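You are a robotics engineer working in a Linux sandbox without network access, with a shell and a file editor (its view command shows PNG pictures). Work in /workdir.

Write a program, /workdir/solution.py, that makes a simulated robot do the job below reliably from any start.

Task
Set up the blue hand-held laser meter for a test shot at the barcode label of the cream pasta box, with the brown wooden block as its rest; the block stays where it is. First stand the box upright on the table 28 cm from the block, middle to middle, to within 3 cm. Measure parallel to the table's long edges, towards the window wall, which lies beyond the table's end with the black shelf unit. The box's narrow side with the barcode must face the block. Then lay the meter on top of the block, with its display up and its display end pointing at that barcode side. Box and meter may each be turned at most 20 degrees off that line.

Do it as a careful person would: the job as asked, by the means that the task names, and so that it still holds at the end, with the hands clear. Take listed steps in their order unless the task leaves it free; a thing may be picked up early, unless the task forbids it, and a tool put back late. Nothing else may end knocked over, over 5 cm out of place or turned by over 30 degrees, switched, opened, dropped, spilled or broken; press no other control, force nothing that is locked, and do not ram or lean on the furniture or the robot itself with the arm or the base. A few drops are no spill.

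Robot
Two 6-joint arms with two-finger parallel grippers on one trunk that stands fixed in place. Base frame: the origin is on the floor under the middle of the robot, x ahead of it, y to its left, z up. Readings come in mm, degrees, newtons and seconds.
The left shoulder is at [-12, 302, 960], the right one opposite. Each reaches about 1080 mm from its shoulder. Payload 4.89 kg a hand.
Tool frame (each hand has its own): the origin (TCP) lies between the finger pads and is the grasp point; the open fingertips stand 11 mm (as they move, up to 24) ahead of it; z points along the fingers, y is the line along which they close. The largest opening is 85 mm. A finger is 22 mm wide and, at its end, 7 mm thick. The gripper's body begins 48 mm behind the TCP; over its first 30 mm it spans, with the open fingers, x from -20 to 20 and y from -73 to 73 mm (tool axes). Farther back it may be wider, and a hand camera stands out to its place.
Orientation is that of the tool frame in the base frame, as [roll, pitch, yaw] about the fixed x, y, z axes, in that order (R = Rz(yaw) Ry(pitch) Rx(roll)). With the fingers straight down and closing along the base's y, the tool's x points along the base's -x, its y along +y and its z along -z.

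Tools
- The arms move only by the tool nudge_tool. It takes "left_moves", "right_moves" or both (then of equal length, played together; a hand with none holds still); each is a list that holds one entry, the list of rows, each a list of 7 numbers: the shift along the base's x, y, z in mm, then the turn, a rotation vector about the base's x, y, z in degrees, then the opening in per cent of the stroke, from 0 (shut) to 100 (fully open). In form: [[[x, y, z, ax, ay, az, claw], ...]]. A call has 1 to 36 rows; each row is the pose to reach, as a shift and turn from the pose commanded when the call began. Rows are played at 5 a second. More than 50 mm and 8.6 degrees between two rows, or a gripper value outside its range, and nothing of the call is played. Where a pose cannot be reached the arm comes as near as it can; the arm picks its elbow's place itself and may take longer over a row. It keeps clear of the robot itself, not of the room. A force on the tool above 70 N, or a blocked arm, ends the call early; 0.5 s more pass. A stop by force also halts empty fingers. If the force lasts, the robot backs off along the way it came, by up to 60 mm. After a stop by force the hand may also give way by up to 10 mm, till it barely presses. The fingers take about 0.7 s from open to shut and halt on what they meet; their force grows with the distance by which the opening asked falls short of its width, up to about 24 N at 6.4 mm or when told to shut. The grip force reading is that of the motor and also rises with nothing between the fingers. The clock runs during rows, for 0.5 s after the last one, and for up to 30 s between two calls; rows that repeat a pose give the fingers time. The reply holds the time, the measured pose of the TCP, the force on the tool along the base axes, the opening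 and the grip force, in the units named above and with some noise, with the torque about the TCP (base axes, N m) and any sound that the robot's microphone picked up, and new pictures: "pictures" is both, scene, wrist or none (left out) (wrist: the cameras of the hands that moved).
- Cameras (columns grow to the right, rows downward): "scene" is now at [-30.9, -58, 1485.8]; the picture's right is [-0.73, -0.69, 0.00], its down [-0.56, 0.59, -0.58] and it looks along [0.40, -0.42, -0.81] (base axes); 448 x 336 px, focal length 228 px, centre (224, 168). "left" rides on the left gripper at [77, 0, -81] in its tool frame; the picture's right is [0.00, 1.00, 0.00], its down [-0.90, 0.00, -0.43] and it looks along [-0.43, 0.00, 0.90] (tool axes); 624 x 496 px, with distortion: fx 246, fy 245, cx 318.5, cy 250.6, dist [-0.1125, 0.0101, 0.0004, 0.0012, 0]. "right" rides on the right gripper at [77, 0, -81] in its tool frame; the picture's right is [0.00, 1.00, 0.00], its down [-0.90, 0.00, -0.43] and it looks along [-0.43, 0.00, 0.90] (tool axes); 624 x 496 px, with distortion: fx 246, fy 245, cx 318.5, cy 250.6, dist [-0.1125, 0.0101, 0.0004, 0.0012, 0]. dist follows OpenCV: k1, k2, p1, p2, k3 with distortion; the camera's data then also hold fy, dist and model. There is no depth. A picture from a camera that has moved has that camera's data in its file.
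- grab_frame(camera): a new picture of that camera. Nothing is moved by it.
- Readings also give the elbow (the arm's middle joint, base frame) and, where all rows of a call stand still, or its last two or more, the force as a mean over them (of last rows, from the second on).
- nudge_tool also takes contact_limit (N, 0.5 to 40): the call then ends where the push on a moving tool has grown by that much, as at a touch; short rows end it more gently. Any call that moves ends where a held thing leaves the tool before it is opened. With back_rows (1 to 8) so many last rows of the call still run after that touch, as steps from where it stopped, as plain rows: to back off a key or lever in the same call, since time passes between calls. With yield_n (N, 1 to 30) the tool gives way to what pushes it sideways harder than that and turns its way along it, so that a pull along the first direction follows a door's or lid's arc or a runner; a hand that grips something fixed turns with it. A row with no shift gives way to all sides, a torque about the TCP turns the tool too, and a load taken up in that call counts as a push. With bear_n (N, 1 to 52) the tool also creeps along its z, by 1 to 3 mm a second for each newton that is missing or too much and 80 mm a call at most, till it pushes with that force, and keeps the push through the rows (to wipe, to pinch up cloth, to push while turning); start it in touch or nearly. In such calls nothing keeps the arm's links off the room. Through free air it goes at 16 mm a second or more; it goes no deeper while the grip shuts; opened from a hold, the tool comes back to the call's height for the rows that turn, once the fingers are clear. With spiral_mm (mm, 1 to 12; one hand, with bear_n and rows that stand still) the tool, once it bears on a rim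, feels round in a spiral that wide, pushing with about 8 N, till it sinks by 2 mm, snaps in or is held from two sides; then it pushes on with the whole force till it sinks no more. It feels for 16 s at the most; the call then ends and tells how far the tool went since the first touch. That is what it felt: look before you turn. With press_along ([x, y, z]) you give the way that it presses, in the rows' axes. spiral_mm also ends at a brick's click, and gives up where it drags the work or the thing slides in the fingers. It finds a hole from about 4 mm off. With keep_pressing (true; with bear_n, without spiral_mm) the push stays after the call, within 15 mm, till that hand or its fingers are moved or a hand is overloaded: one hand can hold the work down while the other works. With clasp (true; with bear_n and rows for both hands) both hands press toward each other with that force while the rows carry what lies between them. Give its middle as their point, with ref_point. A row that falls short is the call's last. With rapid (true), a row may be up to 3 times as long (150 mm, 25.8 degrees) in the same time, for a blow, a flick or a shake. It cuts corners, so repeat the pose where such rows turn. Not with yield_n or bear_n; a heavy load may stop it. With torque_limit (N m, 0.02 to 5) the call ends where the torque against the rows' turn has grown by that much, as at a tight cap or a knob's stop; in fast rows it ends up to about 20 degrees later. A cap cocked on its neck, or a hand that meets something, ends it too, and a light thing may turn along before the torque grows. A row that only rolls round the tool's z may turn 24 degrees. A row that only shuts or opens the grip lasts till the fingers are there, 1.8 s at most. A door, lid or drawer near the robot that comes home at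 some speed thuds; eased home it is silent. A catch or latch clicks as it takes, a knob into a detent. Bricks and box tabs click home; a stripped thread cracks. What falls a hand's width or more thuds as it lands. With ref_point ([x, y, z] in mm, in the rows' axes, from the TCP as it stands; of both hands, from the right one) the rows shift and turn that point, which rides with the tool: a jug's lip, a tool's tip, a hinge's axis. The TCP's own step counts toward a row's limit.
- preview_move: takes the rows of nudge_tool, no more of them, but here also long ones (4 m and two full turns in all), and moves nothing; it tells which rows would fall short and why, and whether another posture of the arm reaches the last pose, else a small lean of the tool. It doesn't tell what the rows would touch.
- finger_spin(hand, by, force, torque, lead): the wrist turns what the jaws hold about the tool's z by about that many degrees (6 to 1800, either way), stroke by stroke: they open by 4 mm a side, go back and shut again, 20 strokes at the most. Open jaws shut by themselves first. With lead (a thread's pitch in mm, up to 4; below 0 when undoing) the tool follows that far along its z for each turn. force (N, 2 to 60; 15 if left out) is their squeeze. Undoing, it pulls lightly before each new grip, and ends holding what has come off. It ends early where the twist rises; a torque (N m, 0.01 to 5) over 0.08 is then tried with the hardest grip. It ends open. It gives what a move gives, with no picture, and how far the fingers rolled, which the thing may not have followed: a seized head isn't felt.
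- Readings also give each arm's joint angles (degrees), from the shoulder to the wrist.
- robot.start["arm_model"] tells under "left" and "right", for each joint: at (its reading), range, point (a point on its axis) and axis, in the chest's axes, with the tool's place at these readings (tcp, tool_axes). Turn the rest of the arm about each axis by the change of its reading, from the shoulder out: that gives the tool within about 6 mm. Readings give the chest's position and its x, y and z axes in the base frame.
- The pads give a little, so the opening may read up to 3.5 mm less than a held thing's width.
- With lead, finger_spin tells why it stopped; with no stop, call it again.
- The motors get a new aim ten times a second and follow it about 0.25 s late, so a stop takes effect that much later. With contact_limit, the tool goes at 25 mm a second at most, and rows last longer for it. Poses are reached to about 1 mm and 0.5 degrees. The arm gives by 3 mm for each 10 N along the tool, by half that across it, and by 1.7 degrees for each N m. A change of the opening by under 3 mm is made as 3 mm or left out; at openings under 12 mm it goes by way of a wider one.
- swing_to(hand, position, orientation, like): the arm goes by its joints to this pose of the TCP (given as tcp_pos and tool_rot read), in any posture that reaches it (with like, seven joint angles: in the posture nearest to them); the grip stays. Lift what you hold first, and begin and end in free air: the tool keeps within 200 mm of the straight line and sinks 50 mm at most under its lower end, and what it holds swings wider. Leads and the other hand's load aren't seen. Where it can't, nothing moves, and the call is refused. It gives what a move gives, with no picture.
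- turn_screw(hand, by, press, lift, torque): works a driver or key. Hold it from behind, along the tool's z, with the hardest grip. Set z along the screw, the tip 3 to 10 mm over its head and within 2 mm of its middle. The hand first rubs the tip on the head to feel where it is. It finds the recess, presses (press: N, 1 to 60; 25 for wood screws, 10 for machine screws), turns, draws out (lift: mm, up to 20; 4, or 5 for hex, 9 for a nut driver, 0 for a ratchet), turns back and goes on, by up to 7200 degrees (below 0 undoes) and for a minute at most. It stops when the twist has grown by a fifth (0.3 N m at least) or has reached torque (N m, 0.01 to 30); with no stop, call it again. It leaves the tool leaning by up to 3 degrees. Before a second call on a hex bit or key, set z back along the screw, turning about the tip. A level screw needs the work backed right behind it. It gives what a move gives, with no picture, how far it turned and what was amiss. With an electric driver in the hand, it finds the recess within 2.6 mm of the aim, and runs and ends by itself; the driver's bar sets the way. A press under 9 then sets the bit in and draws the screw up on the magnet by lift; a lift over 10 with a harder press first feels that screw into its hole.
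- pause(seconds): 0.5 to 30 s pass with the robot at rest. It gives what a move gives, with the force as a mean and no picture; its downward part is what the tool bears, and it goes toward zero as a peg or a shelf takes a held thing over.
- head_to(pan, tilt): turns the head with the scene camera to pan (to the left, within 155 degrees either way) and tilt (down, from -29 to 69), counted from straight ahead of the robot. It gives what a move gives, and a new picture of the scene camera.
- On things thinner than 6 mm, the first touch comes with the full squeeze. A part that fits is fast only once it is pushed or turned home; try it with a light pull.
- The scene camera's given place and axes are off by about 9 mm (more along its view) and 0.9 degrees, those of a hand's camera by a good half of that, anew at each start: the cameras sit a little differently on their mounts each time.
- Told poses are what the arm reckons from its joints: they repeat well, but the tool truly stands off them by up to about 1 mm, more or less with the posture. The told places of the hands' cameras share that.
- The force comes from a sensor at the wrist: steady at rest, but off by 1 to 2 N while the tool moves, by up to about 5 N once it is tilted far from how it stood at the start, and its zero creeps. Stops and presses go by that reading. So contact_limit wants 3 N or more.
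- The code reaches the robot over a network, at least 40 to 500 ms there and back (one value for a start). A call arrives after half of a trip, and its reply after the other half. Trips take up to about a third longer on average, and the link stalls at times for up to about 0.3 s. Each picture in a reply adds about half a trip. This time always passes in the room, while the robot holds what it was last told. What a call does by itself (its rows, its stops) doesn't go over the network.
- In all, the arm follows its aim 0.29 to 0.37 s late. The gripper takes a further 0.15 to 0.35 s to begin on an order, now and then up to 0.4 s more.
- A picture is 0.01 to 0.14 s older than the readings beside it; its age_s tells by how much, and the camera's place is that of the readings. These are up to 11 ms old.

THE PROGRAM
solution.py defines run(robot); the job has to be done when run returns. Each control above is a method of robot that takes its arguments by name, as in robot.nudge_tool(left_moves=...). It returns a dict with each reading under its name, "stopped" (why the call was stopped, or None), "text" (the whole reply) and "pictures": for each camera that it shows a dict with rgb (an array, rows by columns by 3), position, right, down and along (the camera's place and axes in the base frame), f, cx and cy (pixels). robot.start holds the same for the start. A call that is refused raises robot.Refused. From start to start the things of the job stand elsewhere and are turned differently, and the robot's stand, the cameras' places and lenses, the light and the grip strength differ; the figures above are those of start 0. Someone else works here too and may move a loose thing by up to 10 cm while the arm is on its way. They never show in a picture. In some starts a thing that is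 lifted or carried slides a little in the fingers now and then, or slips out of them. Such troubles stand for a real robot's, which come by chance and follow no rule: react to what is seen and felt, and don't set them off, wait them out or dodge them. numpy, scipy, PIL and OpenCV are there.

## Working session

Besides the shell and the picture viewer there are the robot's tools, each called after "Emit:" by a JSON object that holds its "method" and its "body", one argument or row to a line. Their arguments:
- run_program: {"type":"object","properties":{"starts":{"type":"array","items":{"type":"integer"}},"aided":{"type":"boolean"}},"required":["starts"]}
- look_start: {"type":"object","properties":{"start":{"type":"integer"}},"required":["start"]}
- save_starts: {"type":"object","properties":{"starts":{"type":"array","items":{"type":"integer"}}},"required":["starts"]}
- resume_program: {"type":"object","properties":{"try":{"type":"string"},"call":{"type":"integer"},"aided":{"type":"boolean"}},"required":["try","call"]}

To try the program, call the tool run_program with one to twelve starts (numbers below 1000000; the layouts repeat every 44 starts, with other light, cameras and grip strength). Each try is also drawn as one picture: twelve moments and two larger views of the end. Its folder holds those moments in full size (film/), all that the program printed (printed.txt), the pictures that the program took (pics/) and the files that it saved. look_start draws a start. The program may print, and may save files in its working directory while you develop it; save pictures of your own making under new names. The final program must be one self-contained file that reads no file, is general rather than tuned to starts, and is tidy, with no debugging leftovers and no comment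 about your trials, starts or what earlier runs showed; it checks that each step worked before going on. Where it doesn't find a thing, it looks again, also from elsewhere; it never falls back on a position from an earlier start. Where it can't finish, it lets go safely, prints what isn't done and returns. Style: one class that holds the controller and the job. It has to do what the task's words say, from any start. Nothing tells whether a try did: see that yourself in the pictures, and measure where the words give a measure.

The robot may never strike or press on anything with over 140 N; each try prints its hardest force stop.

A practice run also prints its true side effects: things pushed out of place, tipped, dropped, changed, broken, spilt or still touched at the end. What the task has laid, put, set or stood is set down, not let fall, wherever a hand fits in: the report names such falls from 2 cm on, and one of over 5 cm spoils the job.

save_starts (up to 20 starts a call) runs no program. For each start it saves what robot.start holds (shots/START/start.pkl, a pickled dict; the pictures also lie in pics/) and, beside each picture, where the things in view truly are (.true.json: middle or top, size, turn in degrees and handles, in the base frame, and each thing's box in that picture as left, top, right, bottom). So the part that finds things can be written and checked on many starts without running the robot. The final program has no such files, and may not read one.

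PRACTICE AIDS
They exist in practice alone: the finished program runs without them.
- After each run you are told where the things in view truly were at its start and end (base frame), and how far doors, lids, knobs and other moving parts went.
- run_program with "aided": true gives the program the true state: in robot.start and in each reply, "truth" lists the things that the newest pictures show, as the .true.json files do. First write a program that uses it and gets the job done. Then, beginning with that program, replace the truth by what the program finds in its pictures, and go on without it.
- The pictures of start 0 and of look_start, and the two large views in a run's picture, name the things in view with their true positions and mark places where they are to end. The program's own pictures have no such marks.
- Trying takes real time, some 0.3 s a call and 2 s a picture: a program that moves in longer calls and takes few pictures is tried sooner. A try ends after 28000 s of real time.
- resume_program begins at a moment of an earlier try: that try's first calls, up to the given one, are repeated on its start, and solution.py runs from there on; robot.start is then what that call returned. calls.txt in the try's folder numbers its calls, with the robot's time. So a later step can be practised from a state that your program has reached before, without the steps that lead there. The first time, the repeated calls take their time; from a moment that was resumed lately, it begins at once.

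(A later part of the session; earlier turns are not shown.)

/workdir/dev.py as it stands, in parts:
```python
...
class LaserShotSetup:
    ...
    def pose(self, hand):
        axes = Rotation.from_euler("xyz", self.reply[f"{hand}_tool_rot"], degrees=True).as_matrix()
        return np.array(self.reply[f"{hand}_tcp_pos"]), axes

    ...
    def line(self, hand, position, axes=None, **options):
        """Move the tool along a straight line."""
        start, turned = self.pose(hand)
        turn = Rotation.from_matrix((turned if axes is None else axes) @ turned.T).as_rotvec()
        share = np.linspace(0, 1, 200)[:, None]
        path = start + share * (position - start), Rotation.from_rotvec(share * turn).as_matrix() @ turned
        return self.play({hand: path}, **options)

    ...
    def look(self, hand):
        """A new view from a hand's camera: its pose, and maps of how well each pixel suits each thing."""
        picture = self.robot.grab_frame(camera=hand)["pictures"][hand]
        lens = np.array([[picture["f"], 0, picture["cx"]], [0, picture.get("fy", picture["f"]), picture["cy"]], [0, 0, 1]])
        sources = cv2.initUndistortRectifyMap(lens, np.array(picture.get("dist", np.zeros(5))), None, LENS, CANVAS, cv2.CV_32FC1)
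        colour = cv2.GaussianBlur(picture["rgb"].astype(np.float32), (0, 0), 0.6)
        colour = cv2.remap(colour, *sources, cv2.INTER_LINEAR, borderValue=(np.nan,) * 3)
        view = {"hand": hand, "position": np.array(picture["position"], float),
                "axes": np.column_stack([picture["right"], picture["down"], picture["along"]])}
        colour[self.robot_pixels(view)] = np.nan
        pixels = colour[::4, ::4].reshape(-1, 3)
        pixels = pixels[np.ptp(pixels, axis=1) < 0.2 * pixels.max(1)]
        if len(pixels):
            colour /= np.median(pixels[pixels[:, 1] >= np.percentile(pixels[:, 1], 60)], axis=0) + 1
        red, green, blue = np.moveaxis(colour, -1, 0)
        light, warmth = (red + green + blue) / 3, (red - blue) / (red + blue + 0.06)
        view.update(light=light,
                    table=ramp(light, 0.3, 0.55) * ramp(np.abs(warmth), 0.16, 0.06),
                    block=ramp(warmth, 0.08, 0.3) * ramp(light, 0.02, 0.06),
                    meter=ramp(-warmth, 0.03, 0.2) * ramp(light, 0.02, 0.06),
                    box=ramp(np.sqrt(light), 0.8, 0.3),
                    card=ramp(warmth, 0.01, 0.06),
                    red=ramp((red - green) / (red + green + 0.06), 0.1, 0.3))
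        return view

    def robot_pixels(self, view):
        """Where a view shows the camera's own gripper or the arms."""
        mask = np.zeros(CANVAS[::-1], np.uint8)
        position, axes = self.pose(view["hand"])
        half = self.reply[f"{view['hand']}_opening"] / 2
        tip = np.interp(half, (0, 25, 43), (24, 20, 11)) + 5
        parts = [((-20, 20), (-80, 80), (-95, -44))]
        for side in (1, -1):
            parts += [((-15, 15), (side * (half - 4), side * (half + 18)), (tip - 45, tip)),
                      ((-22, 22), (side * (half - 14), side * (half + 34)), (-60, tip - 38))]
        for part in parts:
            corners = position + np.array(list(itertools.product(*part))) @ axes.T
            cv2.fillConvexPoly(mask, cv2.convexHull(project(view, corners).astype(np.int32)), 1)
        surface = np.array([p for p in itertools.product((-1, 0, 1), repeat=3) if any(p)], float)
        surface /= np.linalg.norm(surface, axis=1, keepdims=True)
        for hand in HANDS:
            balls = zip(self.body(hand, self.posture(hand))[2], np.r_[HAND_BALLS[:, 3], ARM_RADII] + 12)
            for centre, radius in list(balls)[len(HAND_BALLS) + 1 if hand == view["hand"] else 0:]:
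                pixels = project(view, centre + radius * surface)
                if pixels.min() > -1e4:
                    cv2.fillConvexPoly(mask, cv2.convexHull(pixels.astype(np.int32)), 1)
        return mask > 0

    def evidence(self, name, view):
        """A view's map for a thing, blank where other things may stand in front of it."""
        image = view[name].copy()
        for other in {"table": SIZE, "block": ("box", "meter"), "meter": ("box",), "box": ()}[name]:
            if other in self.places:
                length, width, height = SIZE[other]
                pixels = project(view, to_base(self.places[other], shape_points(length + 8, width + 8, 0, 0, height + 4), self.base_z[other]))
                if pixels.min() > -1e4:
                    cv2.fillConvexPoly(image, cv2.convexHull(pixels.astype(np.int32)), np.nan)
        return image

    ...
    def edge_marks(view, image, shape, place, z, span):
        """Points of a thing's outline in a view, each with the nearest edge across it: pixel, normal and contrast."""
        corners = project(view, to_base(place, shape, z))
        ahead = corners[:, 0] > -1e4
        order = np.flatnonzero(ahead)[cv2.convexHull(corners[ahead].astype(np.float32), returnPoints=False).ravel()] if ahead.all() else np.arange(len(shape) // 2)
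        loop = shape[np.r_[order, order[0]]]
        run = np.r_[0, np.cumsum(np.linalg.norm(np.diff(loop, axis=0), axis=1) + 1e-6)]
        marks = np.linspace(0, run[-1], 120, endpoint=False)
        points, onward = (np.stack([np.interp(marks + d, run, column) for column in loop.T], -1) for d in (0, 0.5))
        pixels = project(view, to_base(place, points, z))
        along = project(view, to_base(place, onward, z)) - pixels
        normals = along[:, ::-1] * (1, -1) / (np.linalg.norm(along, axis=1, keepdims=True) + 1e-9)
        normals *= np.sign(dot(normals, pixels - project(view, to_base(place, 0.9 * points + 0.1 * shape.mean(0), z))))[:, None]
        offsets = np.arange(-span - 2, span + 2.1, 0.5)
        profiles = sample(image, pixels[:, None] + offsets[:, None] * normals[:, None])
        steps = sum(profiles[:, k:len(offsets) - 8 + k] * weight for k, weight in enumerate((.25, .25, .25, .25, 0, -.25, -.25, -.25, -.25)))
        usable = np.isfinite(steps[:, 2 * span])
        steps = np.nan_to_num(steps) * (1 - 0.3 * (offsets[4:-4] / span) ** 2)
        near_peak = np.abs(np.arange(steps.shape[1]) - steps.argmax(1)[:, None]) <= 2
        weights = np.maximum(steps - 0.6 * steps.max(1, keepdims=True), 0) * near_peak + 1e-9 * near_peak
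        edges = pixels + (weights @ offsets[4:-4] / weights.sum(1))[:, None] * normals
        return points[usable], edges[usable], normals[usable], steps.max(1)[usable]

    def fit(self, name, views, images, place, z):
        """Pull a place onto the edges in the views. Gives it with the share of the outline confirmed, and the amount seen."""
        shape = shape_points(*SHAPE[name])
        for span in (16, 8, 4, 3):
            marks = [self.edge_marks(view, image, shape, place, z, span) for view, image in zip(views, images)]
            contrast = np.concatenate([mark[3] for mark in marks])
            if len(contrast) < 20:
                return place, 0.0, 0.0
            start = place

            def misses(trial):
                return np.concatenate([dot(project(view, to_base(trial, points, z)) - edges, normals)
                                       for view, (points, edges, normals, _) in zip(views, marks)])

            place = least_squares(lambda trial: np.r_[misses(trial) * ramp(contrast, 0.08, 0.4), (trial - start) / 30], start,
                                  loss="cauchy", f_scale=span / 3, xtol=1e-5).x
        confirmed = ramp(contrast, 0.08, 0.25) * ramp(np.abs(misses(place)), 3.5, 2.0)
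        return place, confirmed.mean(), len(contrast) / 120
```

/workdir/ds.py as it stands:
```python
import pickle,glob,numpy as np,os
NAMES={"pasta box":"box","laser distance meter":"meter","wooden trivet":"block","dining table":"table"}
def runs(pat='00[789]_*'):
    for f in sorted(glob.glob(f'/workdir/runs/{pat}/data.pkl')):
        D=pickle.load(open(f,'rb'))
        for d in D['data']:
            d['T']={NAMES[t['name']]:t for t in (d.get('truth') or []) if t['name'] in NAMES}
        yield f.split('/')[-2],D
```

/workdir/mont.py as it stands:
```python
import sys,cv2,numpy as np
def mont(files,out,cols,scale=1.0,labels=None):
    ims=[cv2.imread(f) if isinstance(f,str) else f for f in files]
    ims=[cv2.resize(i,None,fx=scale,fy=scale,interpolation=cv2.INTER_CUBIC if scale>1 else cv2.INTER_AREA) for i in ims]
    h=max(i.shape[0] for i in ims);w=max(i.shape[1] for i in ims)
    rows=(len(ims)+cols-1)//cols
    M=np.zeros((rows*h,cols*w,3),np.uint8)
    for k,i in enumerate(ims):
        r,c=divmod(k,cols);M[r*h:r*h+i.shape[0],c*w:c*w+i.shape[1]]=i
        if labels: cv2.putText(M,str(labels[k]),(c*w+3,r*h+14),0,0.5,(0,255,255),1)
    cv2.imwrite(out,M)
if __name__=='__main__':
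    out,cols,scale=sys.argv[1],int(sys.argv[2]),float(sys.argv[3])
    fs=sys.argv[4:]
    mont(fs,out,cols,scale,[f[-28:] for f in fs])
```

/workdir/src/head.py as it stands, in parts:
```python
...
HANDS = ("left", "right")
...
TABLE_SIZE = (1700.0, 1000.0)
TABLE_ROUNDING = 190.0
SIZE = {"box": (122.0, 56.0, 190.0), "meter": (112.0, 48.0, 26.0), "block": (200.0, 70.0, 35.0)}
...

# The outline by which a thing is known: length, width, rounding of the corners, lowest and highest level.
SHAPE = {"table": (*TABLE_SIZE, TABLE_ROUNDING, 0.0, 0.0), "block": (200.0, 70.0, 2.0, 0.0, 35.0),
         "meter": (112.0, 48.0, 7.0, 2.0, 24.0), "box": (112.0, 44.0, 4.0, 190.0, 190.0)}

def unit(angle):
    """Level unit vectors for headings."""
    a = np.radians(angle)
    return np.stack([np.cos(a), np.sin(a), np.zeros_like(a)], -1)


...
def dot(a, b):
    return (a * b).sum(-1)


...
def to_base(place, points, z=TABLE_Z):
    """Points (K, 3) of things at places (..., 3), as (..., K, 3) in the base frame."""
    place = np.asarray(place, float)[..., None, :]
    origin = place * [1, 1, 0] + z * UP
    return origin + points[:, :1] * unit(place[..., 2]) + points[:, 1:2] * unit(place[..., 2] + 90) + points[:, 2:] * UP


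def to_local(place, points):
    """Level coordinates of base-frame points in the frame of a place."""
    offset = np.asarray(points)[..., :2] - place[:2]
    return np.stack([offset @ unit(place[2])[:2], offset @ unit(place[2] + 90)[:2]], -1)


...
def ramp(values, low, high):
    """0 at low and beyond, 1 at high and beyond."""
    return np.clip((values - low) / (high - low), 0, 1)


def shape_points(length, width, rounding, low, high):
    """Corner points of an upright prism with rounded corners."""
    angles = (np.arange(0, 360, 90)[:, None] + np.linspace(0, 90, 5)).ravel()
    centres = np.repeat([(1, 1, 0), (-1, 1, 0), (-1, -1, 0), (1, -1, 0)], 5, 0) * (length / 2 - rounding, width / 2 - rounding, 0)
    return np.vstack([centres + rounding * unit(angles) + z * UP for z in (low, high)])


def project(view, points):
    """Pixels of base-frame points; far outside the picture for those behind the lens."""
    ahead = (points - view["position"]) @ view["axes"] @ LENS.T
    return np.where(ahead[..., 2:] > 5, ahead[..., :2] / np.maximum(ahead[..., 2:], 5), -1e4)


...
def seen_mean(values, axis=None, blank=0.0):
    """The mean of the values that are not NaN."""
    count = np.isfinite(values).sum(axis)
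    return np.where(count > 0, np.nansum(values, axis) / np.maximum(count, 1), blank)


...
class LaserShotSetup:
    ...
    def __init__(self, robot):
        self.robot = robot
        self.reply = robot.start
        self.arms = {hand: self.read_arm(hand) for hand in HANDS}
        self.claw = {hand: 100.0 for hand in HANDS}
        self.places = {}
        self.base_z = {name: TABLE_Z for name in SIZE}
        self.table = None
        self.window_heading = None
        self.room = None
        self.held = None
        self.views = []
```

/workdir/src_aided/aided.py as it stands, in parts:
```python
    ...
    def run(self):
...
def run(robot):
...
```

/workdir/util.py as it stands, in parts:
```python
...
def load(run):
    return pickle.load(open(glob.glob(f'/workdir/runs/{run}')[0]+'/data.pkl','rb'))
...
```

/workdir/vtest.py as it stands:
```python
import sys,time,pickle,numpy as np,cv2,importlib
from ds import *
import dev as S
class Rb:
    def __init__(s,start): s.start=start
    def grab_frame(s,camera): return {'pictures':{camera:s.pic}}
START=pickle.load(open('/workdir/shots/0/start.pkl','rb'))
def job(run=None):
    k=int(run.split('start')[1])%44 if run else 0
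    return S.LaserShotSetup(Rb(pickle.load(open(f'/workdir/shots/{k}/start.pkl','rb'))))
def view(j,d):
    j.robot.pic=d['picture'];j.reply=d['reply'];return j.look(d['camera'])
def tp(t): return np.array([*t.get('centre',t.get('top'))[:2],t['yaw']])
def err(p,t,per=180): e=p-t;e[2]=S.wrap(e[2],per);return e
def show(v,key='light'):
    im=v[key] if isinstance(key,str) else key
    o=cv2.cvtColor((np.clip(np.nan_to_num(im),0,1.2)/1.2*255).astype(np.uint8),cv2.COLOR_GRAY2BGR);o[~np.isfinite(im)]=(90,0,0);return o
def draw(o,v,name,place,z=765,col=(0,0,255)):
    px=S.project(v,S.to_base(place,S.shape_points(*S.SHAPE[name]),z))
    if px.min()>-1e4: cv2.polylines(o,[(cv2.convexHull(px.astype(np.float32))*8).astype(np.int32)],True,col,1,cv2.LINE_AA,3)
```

```bash
cd /workdir; python3 - <<'E'
s=open('src/see.py').read()
a=s.index('    def fit(self')
s=s[:a]+'''    def fit(self, places, views, spans, tune=False):
        """Pull places {name: (x, y, yaw, z)} onto the edges in the views; with tune, the cameras' mounts as well.

        Gives the places and, for each, the share of its outline that is confirmed and how many outlines' worth was seen.
        """
        names, count = list(places), 3 * len(places)
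        images = {name: [self.evidence(name, view) for view in views] for name in names}
        values = np.r_[np.ravel([places[name][:3] for name in names]), np.ravel([self.mount[hand] for hand in HANDS] if tune else [])]

        def unpack(trial):
            if tune:
                self.mount = dict(zip(HANDS, trial[count:].reshape(2, 6)))
                for view in views:
                    self.aim(view)
            return dict(zip(names, trial[:count].reshape(-1, 3)))

        def misses(trial):
            now = unpack(trial)
            return np.concatenate([dot(project(view, to_base(now[name], points, places[name][3])) - edges, normals)
                                   for name, view, points, edges, normals, _ in marks])

        for span in spans:
            start, now = values, unpack(values)
            marks = [(name, view, *self.edge_marks(view, image, shape_points(*SHAPE[name]), now[name], places[name][3], span))
                     for name in names for view, image in zip(views, images[name])]
            contrast = np.concatenate([mark[-1] for mark in marks])
            weights, scale = ramp(contrast, 0.08, 0.4), span / 3

            def residuals(trial):
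                miss = misses(trial)
                robust = weights * np.sign(miss) * scale * np.sqrt(np.log1p((miss / scale) ** 2))
                return np.r_[robust, (trial - start)[:count] / 30, 4 * trial[count:] / np.tile(MOUNT_ERROR, 2 * tune)]

            values = least_squares(residuals, start, xtol=1e-4, ftol=1e-4, x_scale="jac").x
        confirmed = ramp(contrast, 0.08, 0.25) * ramp(np.abs(misses(values)), 3.5, 2.0)
        owner = np.concatenate([[mark[0]] * len(mark[-1]) for mark in marks])
        return {name: (place, float(seen_mean(confirmed[owner == name])), (owner == name).sum() / 120)
                for name, place in unpack(values).items()}

    def aim(self, view):
        """Correct a view's pose by what is known of its camera's mount."""
        (position, axes), mount = view["told"], self.mount[view["hand"]]
        view.update(position=position + axes @ mount[:3], axes=axes @ cv2.Rodrigues(np.radians(mount[3:]))[0])
'''
s=s.replace('''        view = {"hand": hand, "position": np.array(picture["position"], float),
                "axes": np.column_stack([picture["right"], picture["down"], picture["along"]])}
''','''        view = {"hand": hand, "told": (picture["position"], np.column_stack([picture["right"], picture["down"], picture["along"]]))}
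        self.aim(view)
''')
open('src/see.py','w').write(s)
s=open('src/head.py').read()
s=s.replace('''
# The outline by''','''MOUNT_ERROR = np.array([4.0, 4.0, 4.0, 0.4, 0.4, 0.4])

# The outline by''').replace("        self.views = []\n","        self.mount = {hand: np.zeros(6) for hand in HANDS}\n")
open('src/head.py','w').write(s)
E
cat src/head.py src/arm.py src/see.py > dev.py; cat > t4.py <<'E'
from vtest import *
np.set_printoptions(precision=1,suppress=True,linewidth=200)
for r,D in runs('009*'):
    j=job(r);ds=[d for d in D['data'] if d['camera']!='scene' and d['tag'].startswith(('survey','ends'))]
    vs=[view(j,d) for d in ds];T={}
    for d in ds: T.update(d['T'])
    P={n:np.r_[tp(T[n]),765.] for n in T};P['table'][:2]+=(S.unit(P['table'][2])*15+S.unit(P['table'][2]+90)*10)[:2]
    j.table=P['table'][:3];j.places={n:P[n][:3] for n in S.SIZE}
    def close():
        out=[]
        for d in D['data']:
            if d['tag'] in('near box','near meter','left meter'):
                n=d['tag'].split()[1]
                if d['tag']=='left meter': n='block'
                if n not in d['T']: continue
                t=d['T'][n];v=view(j,d);keep=j.places;j.places={k:tp(x) for k,x in d['T'].items() if k!='table'};j.base_z={k:x['foot_top_z'][0] for k,x in d['T'].items() if k!='table'}
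                p,q,m=j.fit({n:np.r_[tp(t),t['foot_top_z'][0]]},[v],(16,8,4,3))[n];j.places=keep;j.base_z={k:765. for k in S.SIZE}
                e=err(p,tp(t));e[:2]=S.to_local(tp(t),p)
                out.append(f"{n[:2]}{d['camera'][0]}{e}q{q:.2f}")
        return ' '.join(out[:5])
    print(r,'raw ',close())
    t=time.time();R=j.fit(P,vs,(10,5,3),True)
    print('    ',j.mount['left'],j.mount['right'],f'{time.time()-t:.1f}s',' '.join(f"{n}{err(p,P[n][:3])}q{q:.2f}" for n,(p,q,m) in R.items()))
    print('     tuned',close())
E
python3 t4.py
```

```text
009_start0 raw  bor[ 0.2 -4.3  4.4]q0.39 mer[-1.4  0.3 -0.9]q0.46 blr[-1.5 -0.7  0.1]q0.52
     [-0.5  1.3 -2.6 -0.  -0.   0.3] [-2.2  8.  -9.6  0.   0.1 -0.1] 0.6s box[-0.8 -6.2  1.8]q0.84 table[ 1.5 -0.1 -0.1]q0.75 meter[ 0.6 -1.1 -0.7]q0.92 block[1.9 1.4 0.4]q0.94
     tuned bor[-5.3 -2.7  0.3]q0.95 mer[ 3.4  0.8 -0.5]q1.00 blr[-3.7 -0.9  0. ]q1.00
009_start1 raw  bor[ 3.4  3.9 -0.5]q0.58 mel[ 1.1 -0.8 -0.1]q0.99 bll[-0.2  1.4  0. ]q0.99
     [ 5.9  0.9 -0.5 -0.1 -0.2  0.1] [ 2.5 -1.7 16.9  0.2 -0.  -0.1] 0.6s box[2.1 1.8 0.8]q0.83 table[-2.1  2.4 -0.3]q0.74 meter[-0.3  4.9 -0.3]q1.00 block[-0.9  2.1 -1. ]q0.92
     tuned bor[0. 0. 0.]q0.00 mel[ 2.5  4.5 -0.3]q0.96 bll[-0.9 -2.6 -0.5]q1.00
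009_start11 raw  bol[-1.   5.6 -0.6]q0.82 mel[0.7 6.3 0.7]q0.83 bll[-8.5 -8.  -0.2]q0.90 mel[-1.  -5.3 -0.4]q0.86 bll[ 1.2  0.6 -0.2]q0.94
     [ 3.   1.8  4.7  0.2 -0.   0.2] [-7.9 -0.5  2.5 -0.2  0.2 -0.2] 0.8s box[ 0.1 -8.4  0.5]q0.85 table[-2.9 -4.7 -0.4]q0.77 meter[-0.8 -1.6  0.3]q0.99 block[ 2.2 -4.6 -0.1]q1.00
     tuned bol[-3.6  2.1 -0.4]q0.92 mel[-2.   3.1  0.1]q1.00 bll[-2.4 -3.6 -0.5]q0.94 mel[ 2.  -2.5 -0.4]q0.95 bll[-2.5  2.4 -0.3]q1.00
009_start13 raw  bor[-3.5 -1.8  0.8]q0.48
     [ 0.6  1.5 -0.5 -0.2 -0.4 -0.2] [-1.5  0.4 -4.2 -0.3 -0.   0.8] 0.7s box[-2.   0.3  0.6]q0.81 table[ 4.2  1.7 -0. ]q0.80 meter[0.4 2.7 0.2]q1.00 block[ 0.8  0.9 -0.2]q0.99
     tuned bor[-3.4  0.9  0.1]q0.82
009_start18 raw  bol[-1.3  1.8  0.2]q0.88 mel[ 0.2  1.6 -0.1]q0.93 bll[ 1.7 -1.8  0. ]q0.79
     [ 1.3  2.5  3.8 -0.  -0.3  0.3] [-5.1  3.3 -1.1  0.3  0.2  0.6] 0.6s box[ 0.7 -2.9  0.3]q0.77 table[-0.7 -1.9 -0.4]q0.79 meter[ 3.8  0.2 -0.6]q0.98 block[ 2.7  0.7 -0.5]q1.00
     tuned bol[-5.   1.  -0.1]q0.88 mel[ 3.7  2.  -0.4]q0.98 bll[-3.3 -1.7 -0.3]q1.00
009_start19 raw  bol[-1.2 -7.6  0.6]q0.46 mel[2.  6.6 1.6]q0.50 bll[-1.5 -2.9  0.2]q0.67
     [  0.4   3.7 -12.5  -0.2  -0.5   0.3] [-2.2  2.8 -3.8 -0.1  0.2 -0.2] 0.6s box[ 0.3 -3.7  0.7]q0.93 table[-5.3  3.7 -0.1]q0.79 meter[-3.3  2.4  0.2]q1.00 block[-0.8  3.3  0.5]q0.99
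     tuned bol[-4.5 -4.7 -0. ]q0.89 mel[3.1 4.2 0.1]q0.90 bll[ 1.5 -5.  -0.2]q0.90
009_start25 raw  bor[-5.1 -8.5 -0.1]q0.51
     [-0.4  2.8 -6.7  0.3 -0.5 -0.3] [-5.6  0.9 -6.2 -0.2 -0.2 -0.1] 0.6s box[-0.1  0.6  0. ]q0.87 table[ 3.2  3.7 -0. ]q0.81 meter[ 2.1  2.6 -0. ]q1.00 block[3.  2.8 0.3]q1.00
     tuned bor[-5.2 -1.5  0. ]q0.93
009_start3 raw  bor[ 7.8 -2.4  7.7]q0.04 mel[0.3 3.9 0.7]q0.94 bll[ 1.1 -4.8 -0.2]q0.95
     [ 0.6  4.5  0.7  0.1 -0.1  0.2] [ 0.8  0.9 -4.3  0.5  0.2 -0.1] 0.5s box[10.9 -2.9  1.7]q0.92 table[-2.5 -1.4 -0.5]q0.81 meter[ 1.1 -2.2  0.7]q0.99 block[4.6 1.6 0.6]q0.99
     tuned bor[ 2.2 -1.5  0.3]q0.00 mel[4.6 4.3 0.6]q0.88 bll[-2.8 -5.5 -0.4]q0.89
009_start30 raw  bor[ 1.8  1.4 -3.5]q0.52 mel[ 4.5  2.7 -0.2]q0.96 bll[-2.5 -2.4  0.3]q0.93
     [-0.3 -3.2  0.8  0.4 -0.2  0.1] [ 0.6  4.1 -5.8  0.2  0.3  0.6] 0.7s box[-2.7  1.5  0.2]q0.70 table[3.4 6.1 0.1]q0.72 meter[ 1.3  2.2 -0.2]q1.00 block[1.6 1.8 0.1]q1.00
     tuned bor[ 0.1 -0.8 -0.3]q0.75 mel[ 0.5  1.9 -0.6]q1.00 bll[ 0.8 -1.6  0.2]q1.00
009_start33 raw  bor[ 0.3 -1.4 -0.1]q0.80 bol[-84.8   5.   -2.5]q0.65 mel[3.7 1.  1.2]q0.53 bll[0. 0. 0.]q0.00 mel[3.1 2.  0.8]q0.53
     [ 6.3 -1.7  1.3  0.  -0.2  0.5] [-0.5  3.7  3.5 -0.4  0.1 -0. ] 0.7s box[4.1 3.8 1.2]q0.89 table[-8.8  8.6 -0. ]q0.76 meter[-3.4  2.2  0.7]q1.00 block[-1.8  5.8  0.4]q1.00
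     tuned bor[-5.1 -1.5  0.1]q0.83 bol[-65.   -0.2   0.3]q0.83 mel[2.2 8.9 0.3]q0.60 bll[0. 0. 0.]q0.00 mel[1.8 7.3 0.3]q0.68
```

```bash
cd /workdir; cat > truemount.py <<'E'
from vtest import *
from scipy.optimize import least_squares
def true_mount(j,D,hand,names=('block','meter')):
    ds=[d for d in D['data'] if d['camera']==hand]
    vs=[view(j,d) for d in ds]
    def ims(n,d,v):
        j.places={k:tp(x) for k,x in d['T'].items() if k!='table'};j.base_z={k:x['foot_top_z'][0] for k,x in d['T'].items() if k!='table'}
        return j.evidence(n,v)
    items=[(n,v,ims(n,d,v),tp(d['T'][n]),d['T'][n]['foot_top_z'][0]) for d,v in zip(ds,vs) for n in names if n in d['T'] and d['T'][n]['tilt']==0]
    m=np.zeros(6)
    for span in(24,16,8,4,3):
        marks=[(v,pl,z,*j.edge_marks(v,im,S.shape_points(*S.SHAPE[n]),pl,z,span)) for n,v,im,pl,z in items]
        def res(m):
            j.mount[hand]=m
            for v in vs:j.aim(v)
            return np.r_[np.concatenate([S.dot(S.project(v,S.to_base(pl,p,z))-e,nn)*S.ramp(c,.1,.4) for v,pl,z,p,e,nn,c in marks]),m/S.MOUNT_ERROR*.5]
        o=least_squares(res,m,loss='cauchy',f_scale=span/3,x_scale='jac');m=o.x;res(m)
    return m,np.median(abs(o.fun)),ds,vs
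if __name__=='__main__':
    np.set_printoptions(precision=2,suppress=True,linewidth=200)
    out={}
    for r,D in runs('00[89]*'):
        j=job(r)
        for h in S.HANDS:
            n=sum(d['camera']==h and 'meter' in d['tag'] for d in D['data'])
            if n>3:
                m,e,ds,vs=true_mount(j,D,h);print(r,h,n,m,round(e,2));out[r,h]=m
    pickle.dump(out,open('v/mounts.pkl','wb'))
E
python3 truemount.py; cat > t5.py <<'E'
from vtest import *
from mont import mont
import itertools
M=pickle.load(open('v/mounts.pkl','rb'));ims=[]
for (r,h),m in list(M.items())[:8]:
    D=next(runs(r))[1];j=job(r);j.mount[h]=m;j.robot_pixels=lambda v:np.zeros((650,860),bool)
    d=[d for d in D['data'] if d['camera']==h and d['tag']=='hover meter'][0];v=view(j,d)
    v['light']=np.sqrt(v['light']);o=cv2.resize(show(v),None,fx=3,fy=3,interpolation=cv2.INTER_CUBIC)
    p,a=j.pose(h)
    for s in(1,-1):
        C=np.array(list(itertools.product((-11,11),(s*42.5,s*49.5),(-25,11))));px=(S.project(v,p+C@a.T)+.5)*3-.5
        for i,k in itertools.combinations(range(8),2):
            if (C[i]!=C[k]).sum()==1: cv2.line(o,tuple(px[i].round().astype(int)),tuple(px[k].round().astype(int)),(0,0,255),1)
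    ims.append(o[340*3:460*3,270*3:590*3])
mont(ims,'v/s.png',2,1)
E
python3 t5.py
```

```text
008_start8 left 7 [ 4.24 -3.6  -7.1  -0.55 -0.31  0.34] 0.86
009_start0 right 7 [ -3.05   3.51 -11.09  -0.37   0.12  -0.11] 0.71
009_start1 left 7 [ 0.75 -1.88 -1.95 -0.43  0.08 -0.19] 0.8
009_start11 left 19 [ 5.58 -1.37  6.   -0.01 -0.04 -0.13] 0.7
009_start18 left 7 [-1.84 -1.74  4.65 -0.16  0.12  0.21] 0.77
009_start19 left 7 [-4.17  0.91 -9.59 -0.62 -0.28  0.29] 0.74
009_start3 left 7 [-4.76 -1.49  2.19 -0.21  0.35  0.08] 0.87
009_start30 left 7 [-1.67 -3.51 -1.37  0.41 -0.31  0.18] 0.75
009_start33 left 26 [-0.14 -7.25  6.81 -0.79 -0.15  0.83] 0.8
```

View /workdir/v/s.png

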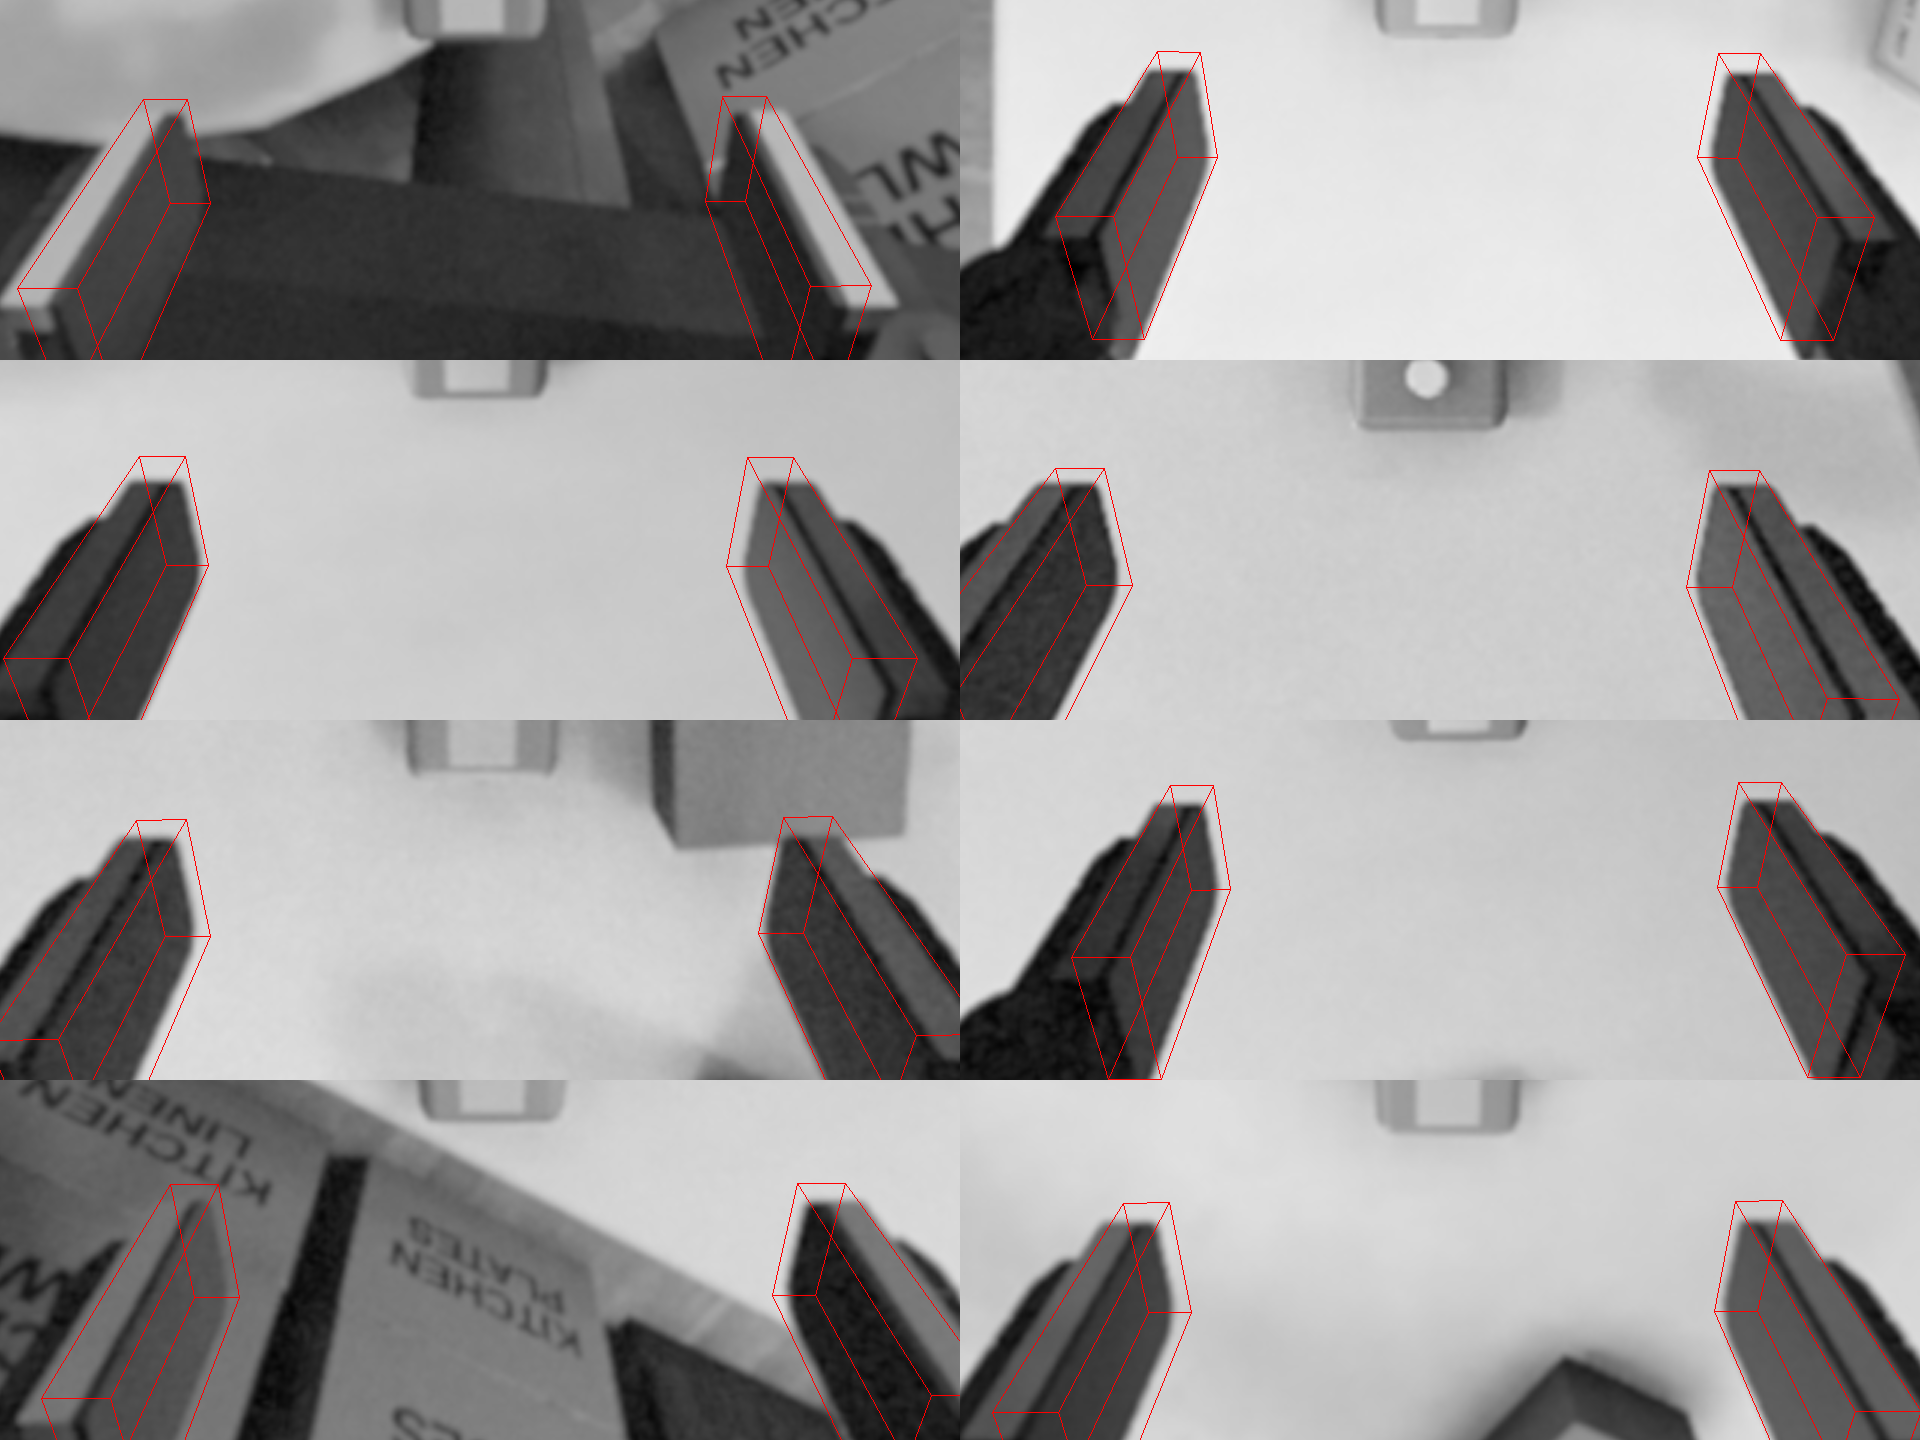

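```bash
cd /workdir; python3 - <<'E'
s=open('src/see.py').read()
a=s.index('    def fit(self');b=s.index('    def aim(self')
s=s[:a]+'''    def fit(self, sightings, spans, tune=False):
        """Pull sightings (name, place, z, views) onto the edges in their views; with tune, the cameras' mounts too.

        Gives for each the place, the share of its outline that is confirmed, and how many outlines' worth was seen.
        """
        count = 3 * len(sightings)
        pictures = [(index, view, self.evidence(name, view))
                    for index, (name, _, _, views) in enumerate(sightings) for view in views]
        values = np.concatenate([place for _, place, _, _ in sightings] + [self.mount[hand] for hand in HANDS if tune])
        freedom = np.repeat([0.01 if name == "finger" else 30.0 for name, *_ in sightings], 3)

        def unpack(trial):
            if tune:
                self.mount = dict(zip(HANDS, trial[count:].reshape(2, 6)))
                for view in {id(view): view for _, view, _ in pictures}.values():
                    self.aim(view)
            return trial[:count].reshape(-1, 3)

        def misses(trial):
            places = unpack(trial)
            return np.concatenate([dot(project(view, to_base(places[index], points, sightings[index][2])) - edges, normals)
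                                   for (index, view, _), (points, edges, normals, _) in zip(pictures, marks)])

        def residuals(trial):
            miss, scale = misses(trial), span / 3
            robust = ramp(contrast, 0.08, 0.4) * np.sign(miss) * scale * np.sqrt(np.log1p((miss / scale) ** 2))
            return np.r_[robust, (trial - values)[:count] / freedom, 2 * trial[count:] / np.tile(MOUNT_ERROR, 2 * tune)]

        for span in spans:
            places = unpack(values)
            marks = [self.edge_marks(view, image, shape_points(*SHAPE[sightings[index][0]]), places[index], sightings[index][2], span)
                     for index, view, image in pictures]
            contrast = np.concatenate([mark[3] for mark in marks])
            values = least_squares(residuals, values, xtol=1e-4, ftol=1e-4, x_scale="jac").x
        confirmed = ramp(contrast, 0.08, 0.25) * ramp(np.abs(misses(values)), 3.5, 2.0)
        owner = np.repeat([index for index, _, _ in pictures], [len(mark[3]) for mark in marks])
        return [(place, float(seen_mean(confirmed[owner == index])), (owner == index).sum() / MARKS)
                for index, place in enumerate(unpack(values))]

'''+s[b:]
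s=s.replace('marks = np.linspace(0, run[-1], 120, endpoint=False)','marks = np.linspace(0, run[-1], MARKS, endpoint=False)')
a=s.index('        colour[self.robot_pixels(view)]');b=s.index('        return view\n')
s=s[:a]+'''        hidden = self.robot_pixels(view)
        pixels = colour[~hidden][::16]
        pixels = pixels[np.ptp(pixels, axis=1) < 0.2 * pixels.max(1)]
        if len(pixels):
            colour /= np.median(pixels[pixels[:, 1] >= np.percentile(pixels[:, 1], 60)], axis=0) + 1
        tcp, tool = self.pose(hand)
        view["grip"] = {"hand": hand, "told": ((view["told"][0] - tcp) @ tool, tool.T @ view["told"][1]),
                        "finger": ramp(colour.mean(-1), 0.8, 0.1)}
        colour[hidden] = np.nan
        red, green, blue = np.moveaxis(colour, -1, 0)
        light, warmth = (red + green + blue) / 3, (red - blue) / (red + blue + 0.06)
        view.update(light=light,
                    table=ramp(light, 0.3, 0.55) * ramp(np.abs(warmth), 0.16, 0.06),
                    block=ramp(warmth, 0.08, 0.3) * ramp(light, 0.02, 0.06),
                    meter=ramp(-warmth, 0.03, 0.2) * ramp(light, 0.02, 0.06),
                    box=ramp(np.sqrt(light), 0.8, 0.3),
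                    card=ramp(warmth, 0.01, 0.06),
                    red=ramp((red - green) / (red + green + 0.06), 0.1, 0.3))
'''+s[b:]
s=s.replace('''{"table": SIZE, "block": ("box", "meter"), "meter": ("box",), "box": ()}[name]''','''{"table": SIZE, "block": ("box", "meter"), "meter": ("box",)}.get(name, ())''')
open('src/see.py','w').write(s)
s=open('src/head.py').read()
s=s.replace('''"box": (112.0, 44.0, 4.0, 190.0, 190.0)}''','''"box": (112.0, 44.0, 4.0, 190.0, 190.0),
         "finger": (22.0, 7.0, 0.5, -25.0, 11.0)}
MARKS = 120''')
open('src/head.py','w').write(s)
E
cat src/head.py src/arm.py src/see.py > dev.py; cat > t6.py <<'E'
# global fit of mounts + effective sizes, truth fixed
from vtest import *
from scipy.optimize import least_squares
from scipy.sparse import lil_matrix
np.set_printoptions(precision=2,suppress=True,linewidth=200)
M=pickle.load(open('v/mounts.pkl','rb'))
G=[]
for (r,h),m in M.items():
    D=next(runs(r))[1];j=job(r);j.mount[h]=m.copy();items=[]
    for d in D['data']:
        if d['camera']!=h: continue
        v=view(j,d);j.aim(v['grip'])
        j.places={k:tp(x) for k,x in d['T'].items() if k!='table'};j.base_z={k:x['foot_top_z'][0] for k,x in d['T'].items() if k!='table'}
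        for n in('block','meter','box'):
            if n in d['T'] and d['T'][n]['tilt']==0 and not d['held']: items.append((n,v,j.evidence(n,v),tp(d['T'][n]),d['T'][n]['foot_top_z'][0]))
        if d['reply'][h+'_opening']>84 and d['tag'].startswith(('survey','hover')):
            for s in(1,-1): items.append(('finger',v['grip'],v['grip']['finger'],np.array([0,s*46.,0]),0.))
    G.append((j,h,items,r))
names=['block','meter','box','finger']
# per name: dL,dW,dTop,pxbias,shiftx, shifty
g=np.zeros((4,6))
def deform(n,P,q,pl):
    L,W,_,lo,hi=S.SHAPE[n];P=P.copy()
    if n=='finger':
        P[:,0]*=1+q[0]/L;P[:,1]+=np.sign(pl[1])*q[1];P[:,2]+=q[2];return P
    P[:,0]=P[:,0]*(1+q[0]/L)+q[4];P[:,1]=P[:,1]*(1+q[1]/W)+q[5];P[:,2]*=1+q[2]/hi;return P
x=np.r_[g.ravel(),np.ravel([j.mount[h] for j,h,_,_ in G])]
for span in(10,6,4):
    marks=[]
    for k,(j,h,items,r) in enumerate(G):
        for n,v,im,pl,z in items:
            p,e,nn,c=j.edge_marks(v,im,S.shape_points(*S.SHAPE[n]),pl,z,span);ok=c>.3
            if ok.sum()>10: marks.append((k,n,v,pl,z,p[ok],e[ok],nn[ok]))
    def res(x,split=False):
        q=x[:24].reshape(4,6);o=[]
        for k,(j,h,items,r) in enumerate(G):
            j.mount[h]=x[24+6*k:30+6*k]
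            for v in {id(i[1]):i[1] for i in items}.values(): j.aim(v)
        for k,n,v,pl,z,p,e,nn in marks:
            qq=q[names.index(n)];o.append(S.dot(S.project(v,S.to_base(pl,deform(n,p,qq,pl),z))-e,nn)+qq[3])
        if split: return o
        return np.r_[np.concatenate(o),x[:24]*np.r_[[.5]*18,[3]*3,[100]*3]]
    o=least_squares(res,x,loss='cauchy',f_scale=1,x_scale='jac',max_nfev=12);x=o.x;R=res(x,True)
for i,n in enumerate(names): print(n,x[6*i:6*i+6],np.median(abs(np.concatenate([r for r,m in zip(R,marks) if m[1]==n]))))
print(x[24:].reshape(-1,6))
pickle.dump({(r,h):j.mount[h] for j,h,_,r in G},open('v/mounts2.pkl','wb'))
E
time python3 t6.py
```

```text
block [-0.54 -0.09 -1.56 -0.95  0.13  0.67] 0.37711960200493855
meter [ 1.02  0.41 -3.35 -0.75  0.45  0.11] 0.5973544727801825
box [-1.89 -1.29  0.15 -1.04  0.6  -0.73] 0.44994675140577545
finger [-2.99  0.34 -0.04  1.25  0.   -0.  ] 0.7414734755317957
[[ 5.17 -4.08 -2.91 -0.22 -0.28 -0.02]
 [-3.89  2.55 -6.84 -0.2   0.21 -0.12]
 [ 0.91 -3.3   2.91 -0.34 -0.05 -0.17]
 [ 5.24 -1.87  9.38  0.19  0.13 -0.3 ]
 [-0.42 -2.32  8.32  0.06 -0.03  0.11]
 [-3.65 -0.49 -5.19 -0.61 -0.35  0.28]
 [-4.8  -2.93  6.02 -0.16  0.31  0.18]
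 [-1.   -5.08  3.29  0.44 -0.43  0.12]
 [-0.27 -7.33 10.26 -0.56 -0.09  0.68]]
real	0m47.973s
user	0m51.027s
sys	0m3.110s
```

```bash
cd /workdir; python3 - <<'E'
s=open('src/see.py').read()
s=s.replace("edges = pixels + (weights @ offsets[4:-4] / weights.sum(1))[:, None] * normals","edges = pixels + (weights @ offsets[4:-4] / weights.sum(1) + EDGE_BLEED)[:, None] * normals")
open('src/see.py','w').write(s)
s=open('src/head.py').read()
a=s.index('SHAPE = {');b=s.index('MARKS = 120')
s=s[:a]+'''SHAPE = {"table": (*TABLE_SIZE, TABLE_ROUNDING, 0.0, 0.0), "block": (200.0, 70.0, 2.0, 0.0, 34.0),
         "meter": (113.0, 48.0, 7.0, 2.0, 21.0), "box": (110.0, 43.0, 4.0, 190.0, 190.0),
         "finger": (21.0, 8.0, 0.5, -25.0, 12.0)}
FINGER_Y = 45.8
EDGE_BLEED = 0.9
'''+s[b:]
s=s.replace("MOUNT_ERROR = np.array([4.0, 4.0, 4.0,","MOUNT_ERROR = np.array([4.0, 4.0, 7.0,")
open('src/head.py','w').write(s)
E
cat src/head.py src/arm.py src/see.py > dev.py; cat > t4.py <<'E'
from vtest import *
np.set_printoptions(precision=1,suppress=True,linewidth=200)
M=pickle.load(open('v/mounts2.pkl','rb'))
for r,D in runs('00[89]*'):
    j=job(r);ds=[d for d in D['data'] if d['camera']!='scene' and d['tag'].startswith(('survey','ends'))]
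    vs=[view(j,d) for d in ds];T={}
    for d in ds: T.update(d['T'])
    P={n:tp(T[n]) for n in T};P['table'][:2]+=(S.unit(P['table'][2])*15+S.unit(P['table'][2]+90)*10)[:2]
    j.table=P['table'][:3];j.places={n:P[n][:3] for n in S.SIZE}
    def close():
        out=[]
        for d in D['data']:
            if d['tag'] in('near box','near meter','left meter'):
                n=d['tag'].split()[1]
                if d['tag']=='left meter': n='block'
                if n not in d['T']: continue
                t=d['T'][n];v=view(j,d);keep=j.places;j.places={k:tp(x) for k,x in d['T'].items() if k!='table'};j.base_z={k:x['foot_top_z'][0] for k,x in d['T'].items() if k!='table'}
                p,q,m=j.fit([(n,tp(t),t['foot_top_z'][0],[v])],(16,8,4,3))[0];j.places=keep;j.base_z={k:765. for k in S.SIZE}
                e=err(p,tp(t));e[:2]=S.to_local(tp(t),p)
                out.append(f"{n[:2]}{d['camera'][0]}{e}q{q:.2f}")
        return ' '.join(out[:5])
    fingers=[('finger',np.array([0,s*S.FINGER_Y,0]),0.,[v['grip'] for v in vs]) for s in(1,-1)]
    t=time.time();j.fit(fingers,(30,16,8),True)
    for v in vs: j.aim(v)
    R=j.fit([(n,P[n],765.,vs) for n in P]+fingers,(10,5,3),True)
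    print(r,[j.mount[h]-M[r,h] for h in S.HANDS if (r,h) in M],f'{time.time()-t:.1f}s',' '.join(f"{n}{err(p,P[n][:3])}q{q:.2f}" for n,(p,q,m) in zip(P,R)),round(R[-1][1],2))
    print('     tuned',close())
E
python3 t4.py
```

```text
008_start8 [array([ 0.6,  0.4,  1.3,  0.1, -0.2,  0. ])] 1.5s box[-1.5 -1.3  0.5]q0.94 table[-0.6 -2.5 -0.1]q0.74 meter[ 0.1 -1.1  0.2]q0.99 block[-2.2 -2.1 -0.2]q1.00 0.52
     tuned bor[128.3 -17.9 -27.2]q0.22 mel[0.1 1.3 0.5]q1.00 bll[-1.3 -0.2 -0. ]q0.82
009_start0 [array([-0. , -0. ,  0.8,  0. , -0.1,  0.1])] 1.5s box[-1.8  1.5  0.6]q0.88 table[ 0.7 -1.1 -0.2]q0.73 meter[-0.4 -0.1 -0.6]q0.94 block[-0.8 -0.1  0. ]q0.97 0.48
     tuned bor[ 0.4 -0.9  0.2]q0.95 mer[-0.7 -0.9 -0.5]q1.00 blr[-0.3  1.  -0.1]q0.84
009_start1 [array([-0.6,  1.1,  0.9,  0.3,  0.1, -0.4])] 1.6s box[2.  0.5 0.9]q0.94 table[-0.3  3.2  0.4]q0.63 meter[-0.2  0.2  0.1]q0.97 block[ 0.4 -0.2  0. ]q0.96 0.37
     tuned bor[0. 0. 0.]q0.00 mel[ 0.1 -0.   0.4]q1.00 bll[-0.2  1.5  0.3]q0.72
009_start11 [array([ 0.8,  1. ,  1.4,  0.2, -0.2,  0.2])] 1.4s box[-2.2 -1.3  0.4]q0.96 table[-1.8 -2.7 -0.2]q0.72 meter[-0.5 -0.4  0.5]q1.00 block[-2.2 -3.4 -0.1]q1.00 0.47
     tuned bol[0. 0. 0.]q0.00 mel[0. 0. 0.]q0.00 bll[0. 0. 0.]q0.00 mel[0. 0. 0.]q0.00 bll[-1.5  3.3 -0.2]q0.99
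009_start13 [] 1.7s box[-0.9  0.8  0.4]q0.94 table[ 3.3 -0.8  0. ]q0.76 meter[-0.4  0.7  0.2]q0.99 block[-0.9  0.1  0.1]q0.99 0.51
     tuned bor[-0.3 -1.1  0.5]q0.94
009_start18 [array([ 1.4,  0. ,  0.1, -0.1, -0.2,  0.3])] 1.4s box[-1.   0.6  0.2]q0.87 table[-1.8 -3.2 -0.3]q0.72 meter[ 2.   1.1 -0.8]q0.99 block[ 1.3 -0.2 -0.3]q0.99 0.46
     tuned bol[0. 0. 0.]q0.00 mel[0. 0. 0.]q0.00 bll[0. 0. 0.]q0.00
009_start19 [array([ 0.7,  0.4,  0.5,  0.1, -0.3,  0.3])] 1.3s box[-4.9 -3.8  0.4]q0.99 table[-2.2 -4.  -0.3]q0.78 meter[-1.  -0.2  0. ]q1.00 block[-2.3 -2.1 -0.3]q1.00 0.52
     tuned bol[-0.2 -0.9 -0.4]q0.90 mel[-0.4  0.1 -0.1]q1.00 bll[ 0.5 -1.1  0. ]q0.97
009_start25 [] 1.3s box[-0.8  1.   0.3]q0.97 table[ 1.5  0.7 -0.1]q0.81 meter[ 1.   0.1 -0.3]q1.00 block[-1.   0.9  0. ]q1.00 0.46
     tuned bor[-0.5 -0.9  0.2]q0.95
009_start3 [array([ 0.3,  0.2,  1.4,  0.2, -0.2, -0. ])] 1.3s box[-1.2  0.1  0.6]q0.95 table[-1.9 -3.  -0.2]q0.80 meter[-1.8 -1.1  0.9]q0.99 block[-2.  -1.2  0.1]q1.00 0.48
     tuned bor[-8.  -8.5  8.3]q0.09 mel[-0.8 -0.5  0.4]q1.00 bll[0. 0. 0.]q0.00
009_start30 [array([ 0.2, -0. ,  0.9,  0. ,  0. , -0.1])] 1.3s box[-0.5  1.   0.4]q0.93 table[ 1.7  1.1 -0. ]q0.72 meter[ 0.2  0.2 -0.4]q1.00 block[-0.4 -0.   0.2]q1.00 0.53
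     tuned bor[ 0.7 -1.2  0.2]q0.91 mel[-0.7  0.8 -0.5]q1.00 bll[ 1.3 -0.2  0. ]q1.00
009_start33 [array([ 0.7,  2.2,  2. ,  0.3, -0.2, -0.1])] 1.5s box[-2.1 -0.1  0.7]q0.96 table[-1.3 -1.2 -0. ]q0.68 meter[-1.  -1.   0.5]q1.00 block[-3.4 -1.8  0.1]q1.00 0.46
     tuned bor[0. 0. 0.]q0.00 bol[0. 0. 0.]q0.00 mel[0. 0. 0.]q0.00 bll[0. 0. 0.]q0.00 mel[0. 0. 0.]q0.00
```

```bash
cd /workdir; cat > t1.py <<'E'
from vtest import *
from mont import mont
ims=[]
for run,tag in(('009_start1','near box'),('009_start18','near box'),('008_start8','near box'),('009_start3','near box'),('008_start8','hover box'),('009_start3','hover box')):
  for r,D in runs(run):
    j=job(r)
    d=[d for d in D['data'] if d['tag']==tag][0];v=view(j,d);o=show(v)
    for n,t in d['T'].items():
        if n!='table': draw(o,v,n,tp(t),t['foot_top_z'][0] if n!='table' else 765)
    ims.append(o)
mont(ims,'v/s.png',3,0.6)
E
python3 t1.py
```

```text
(no output)
```

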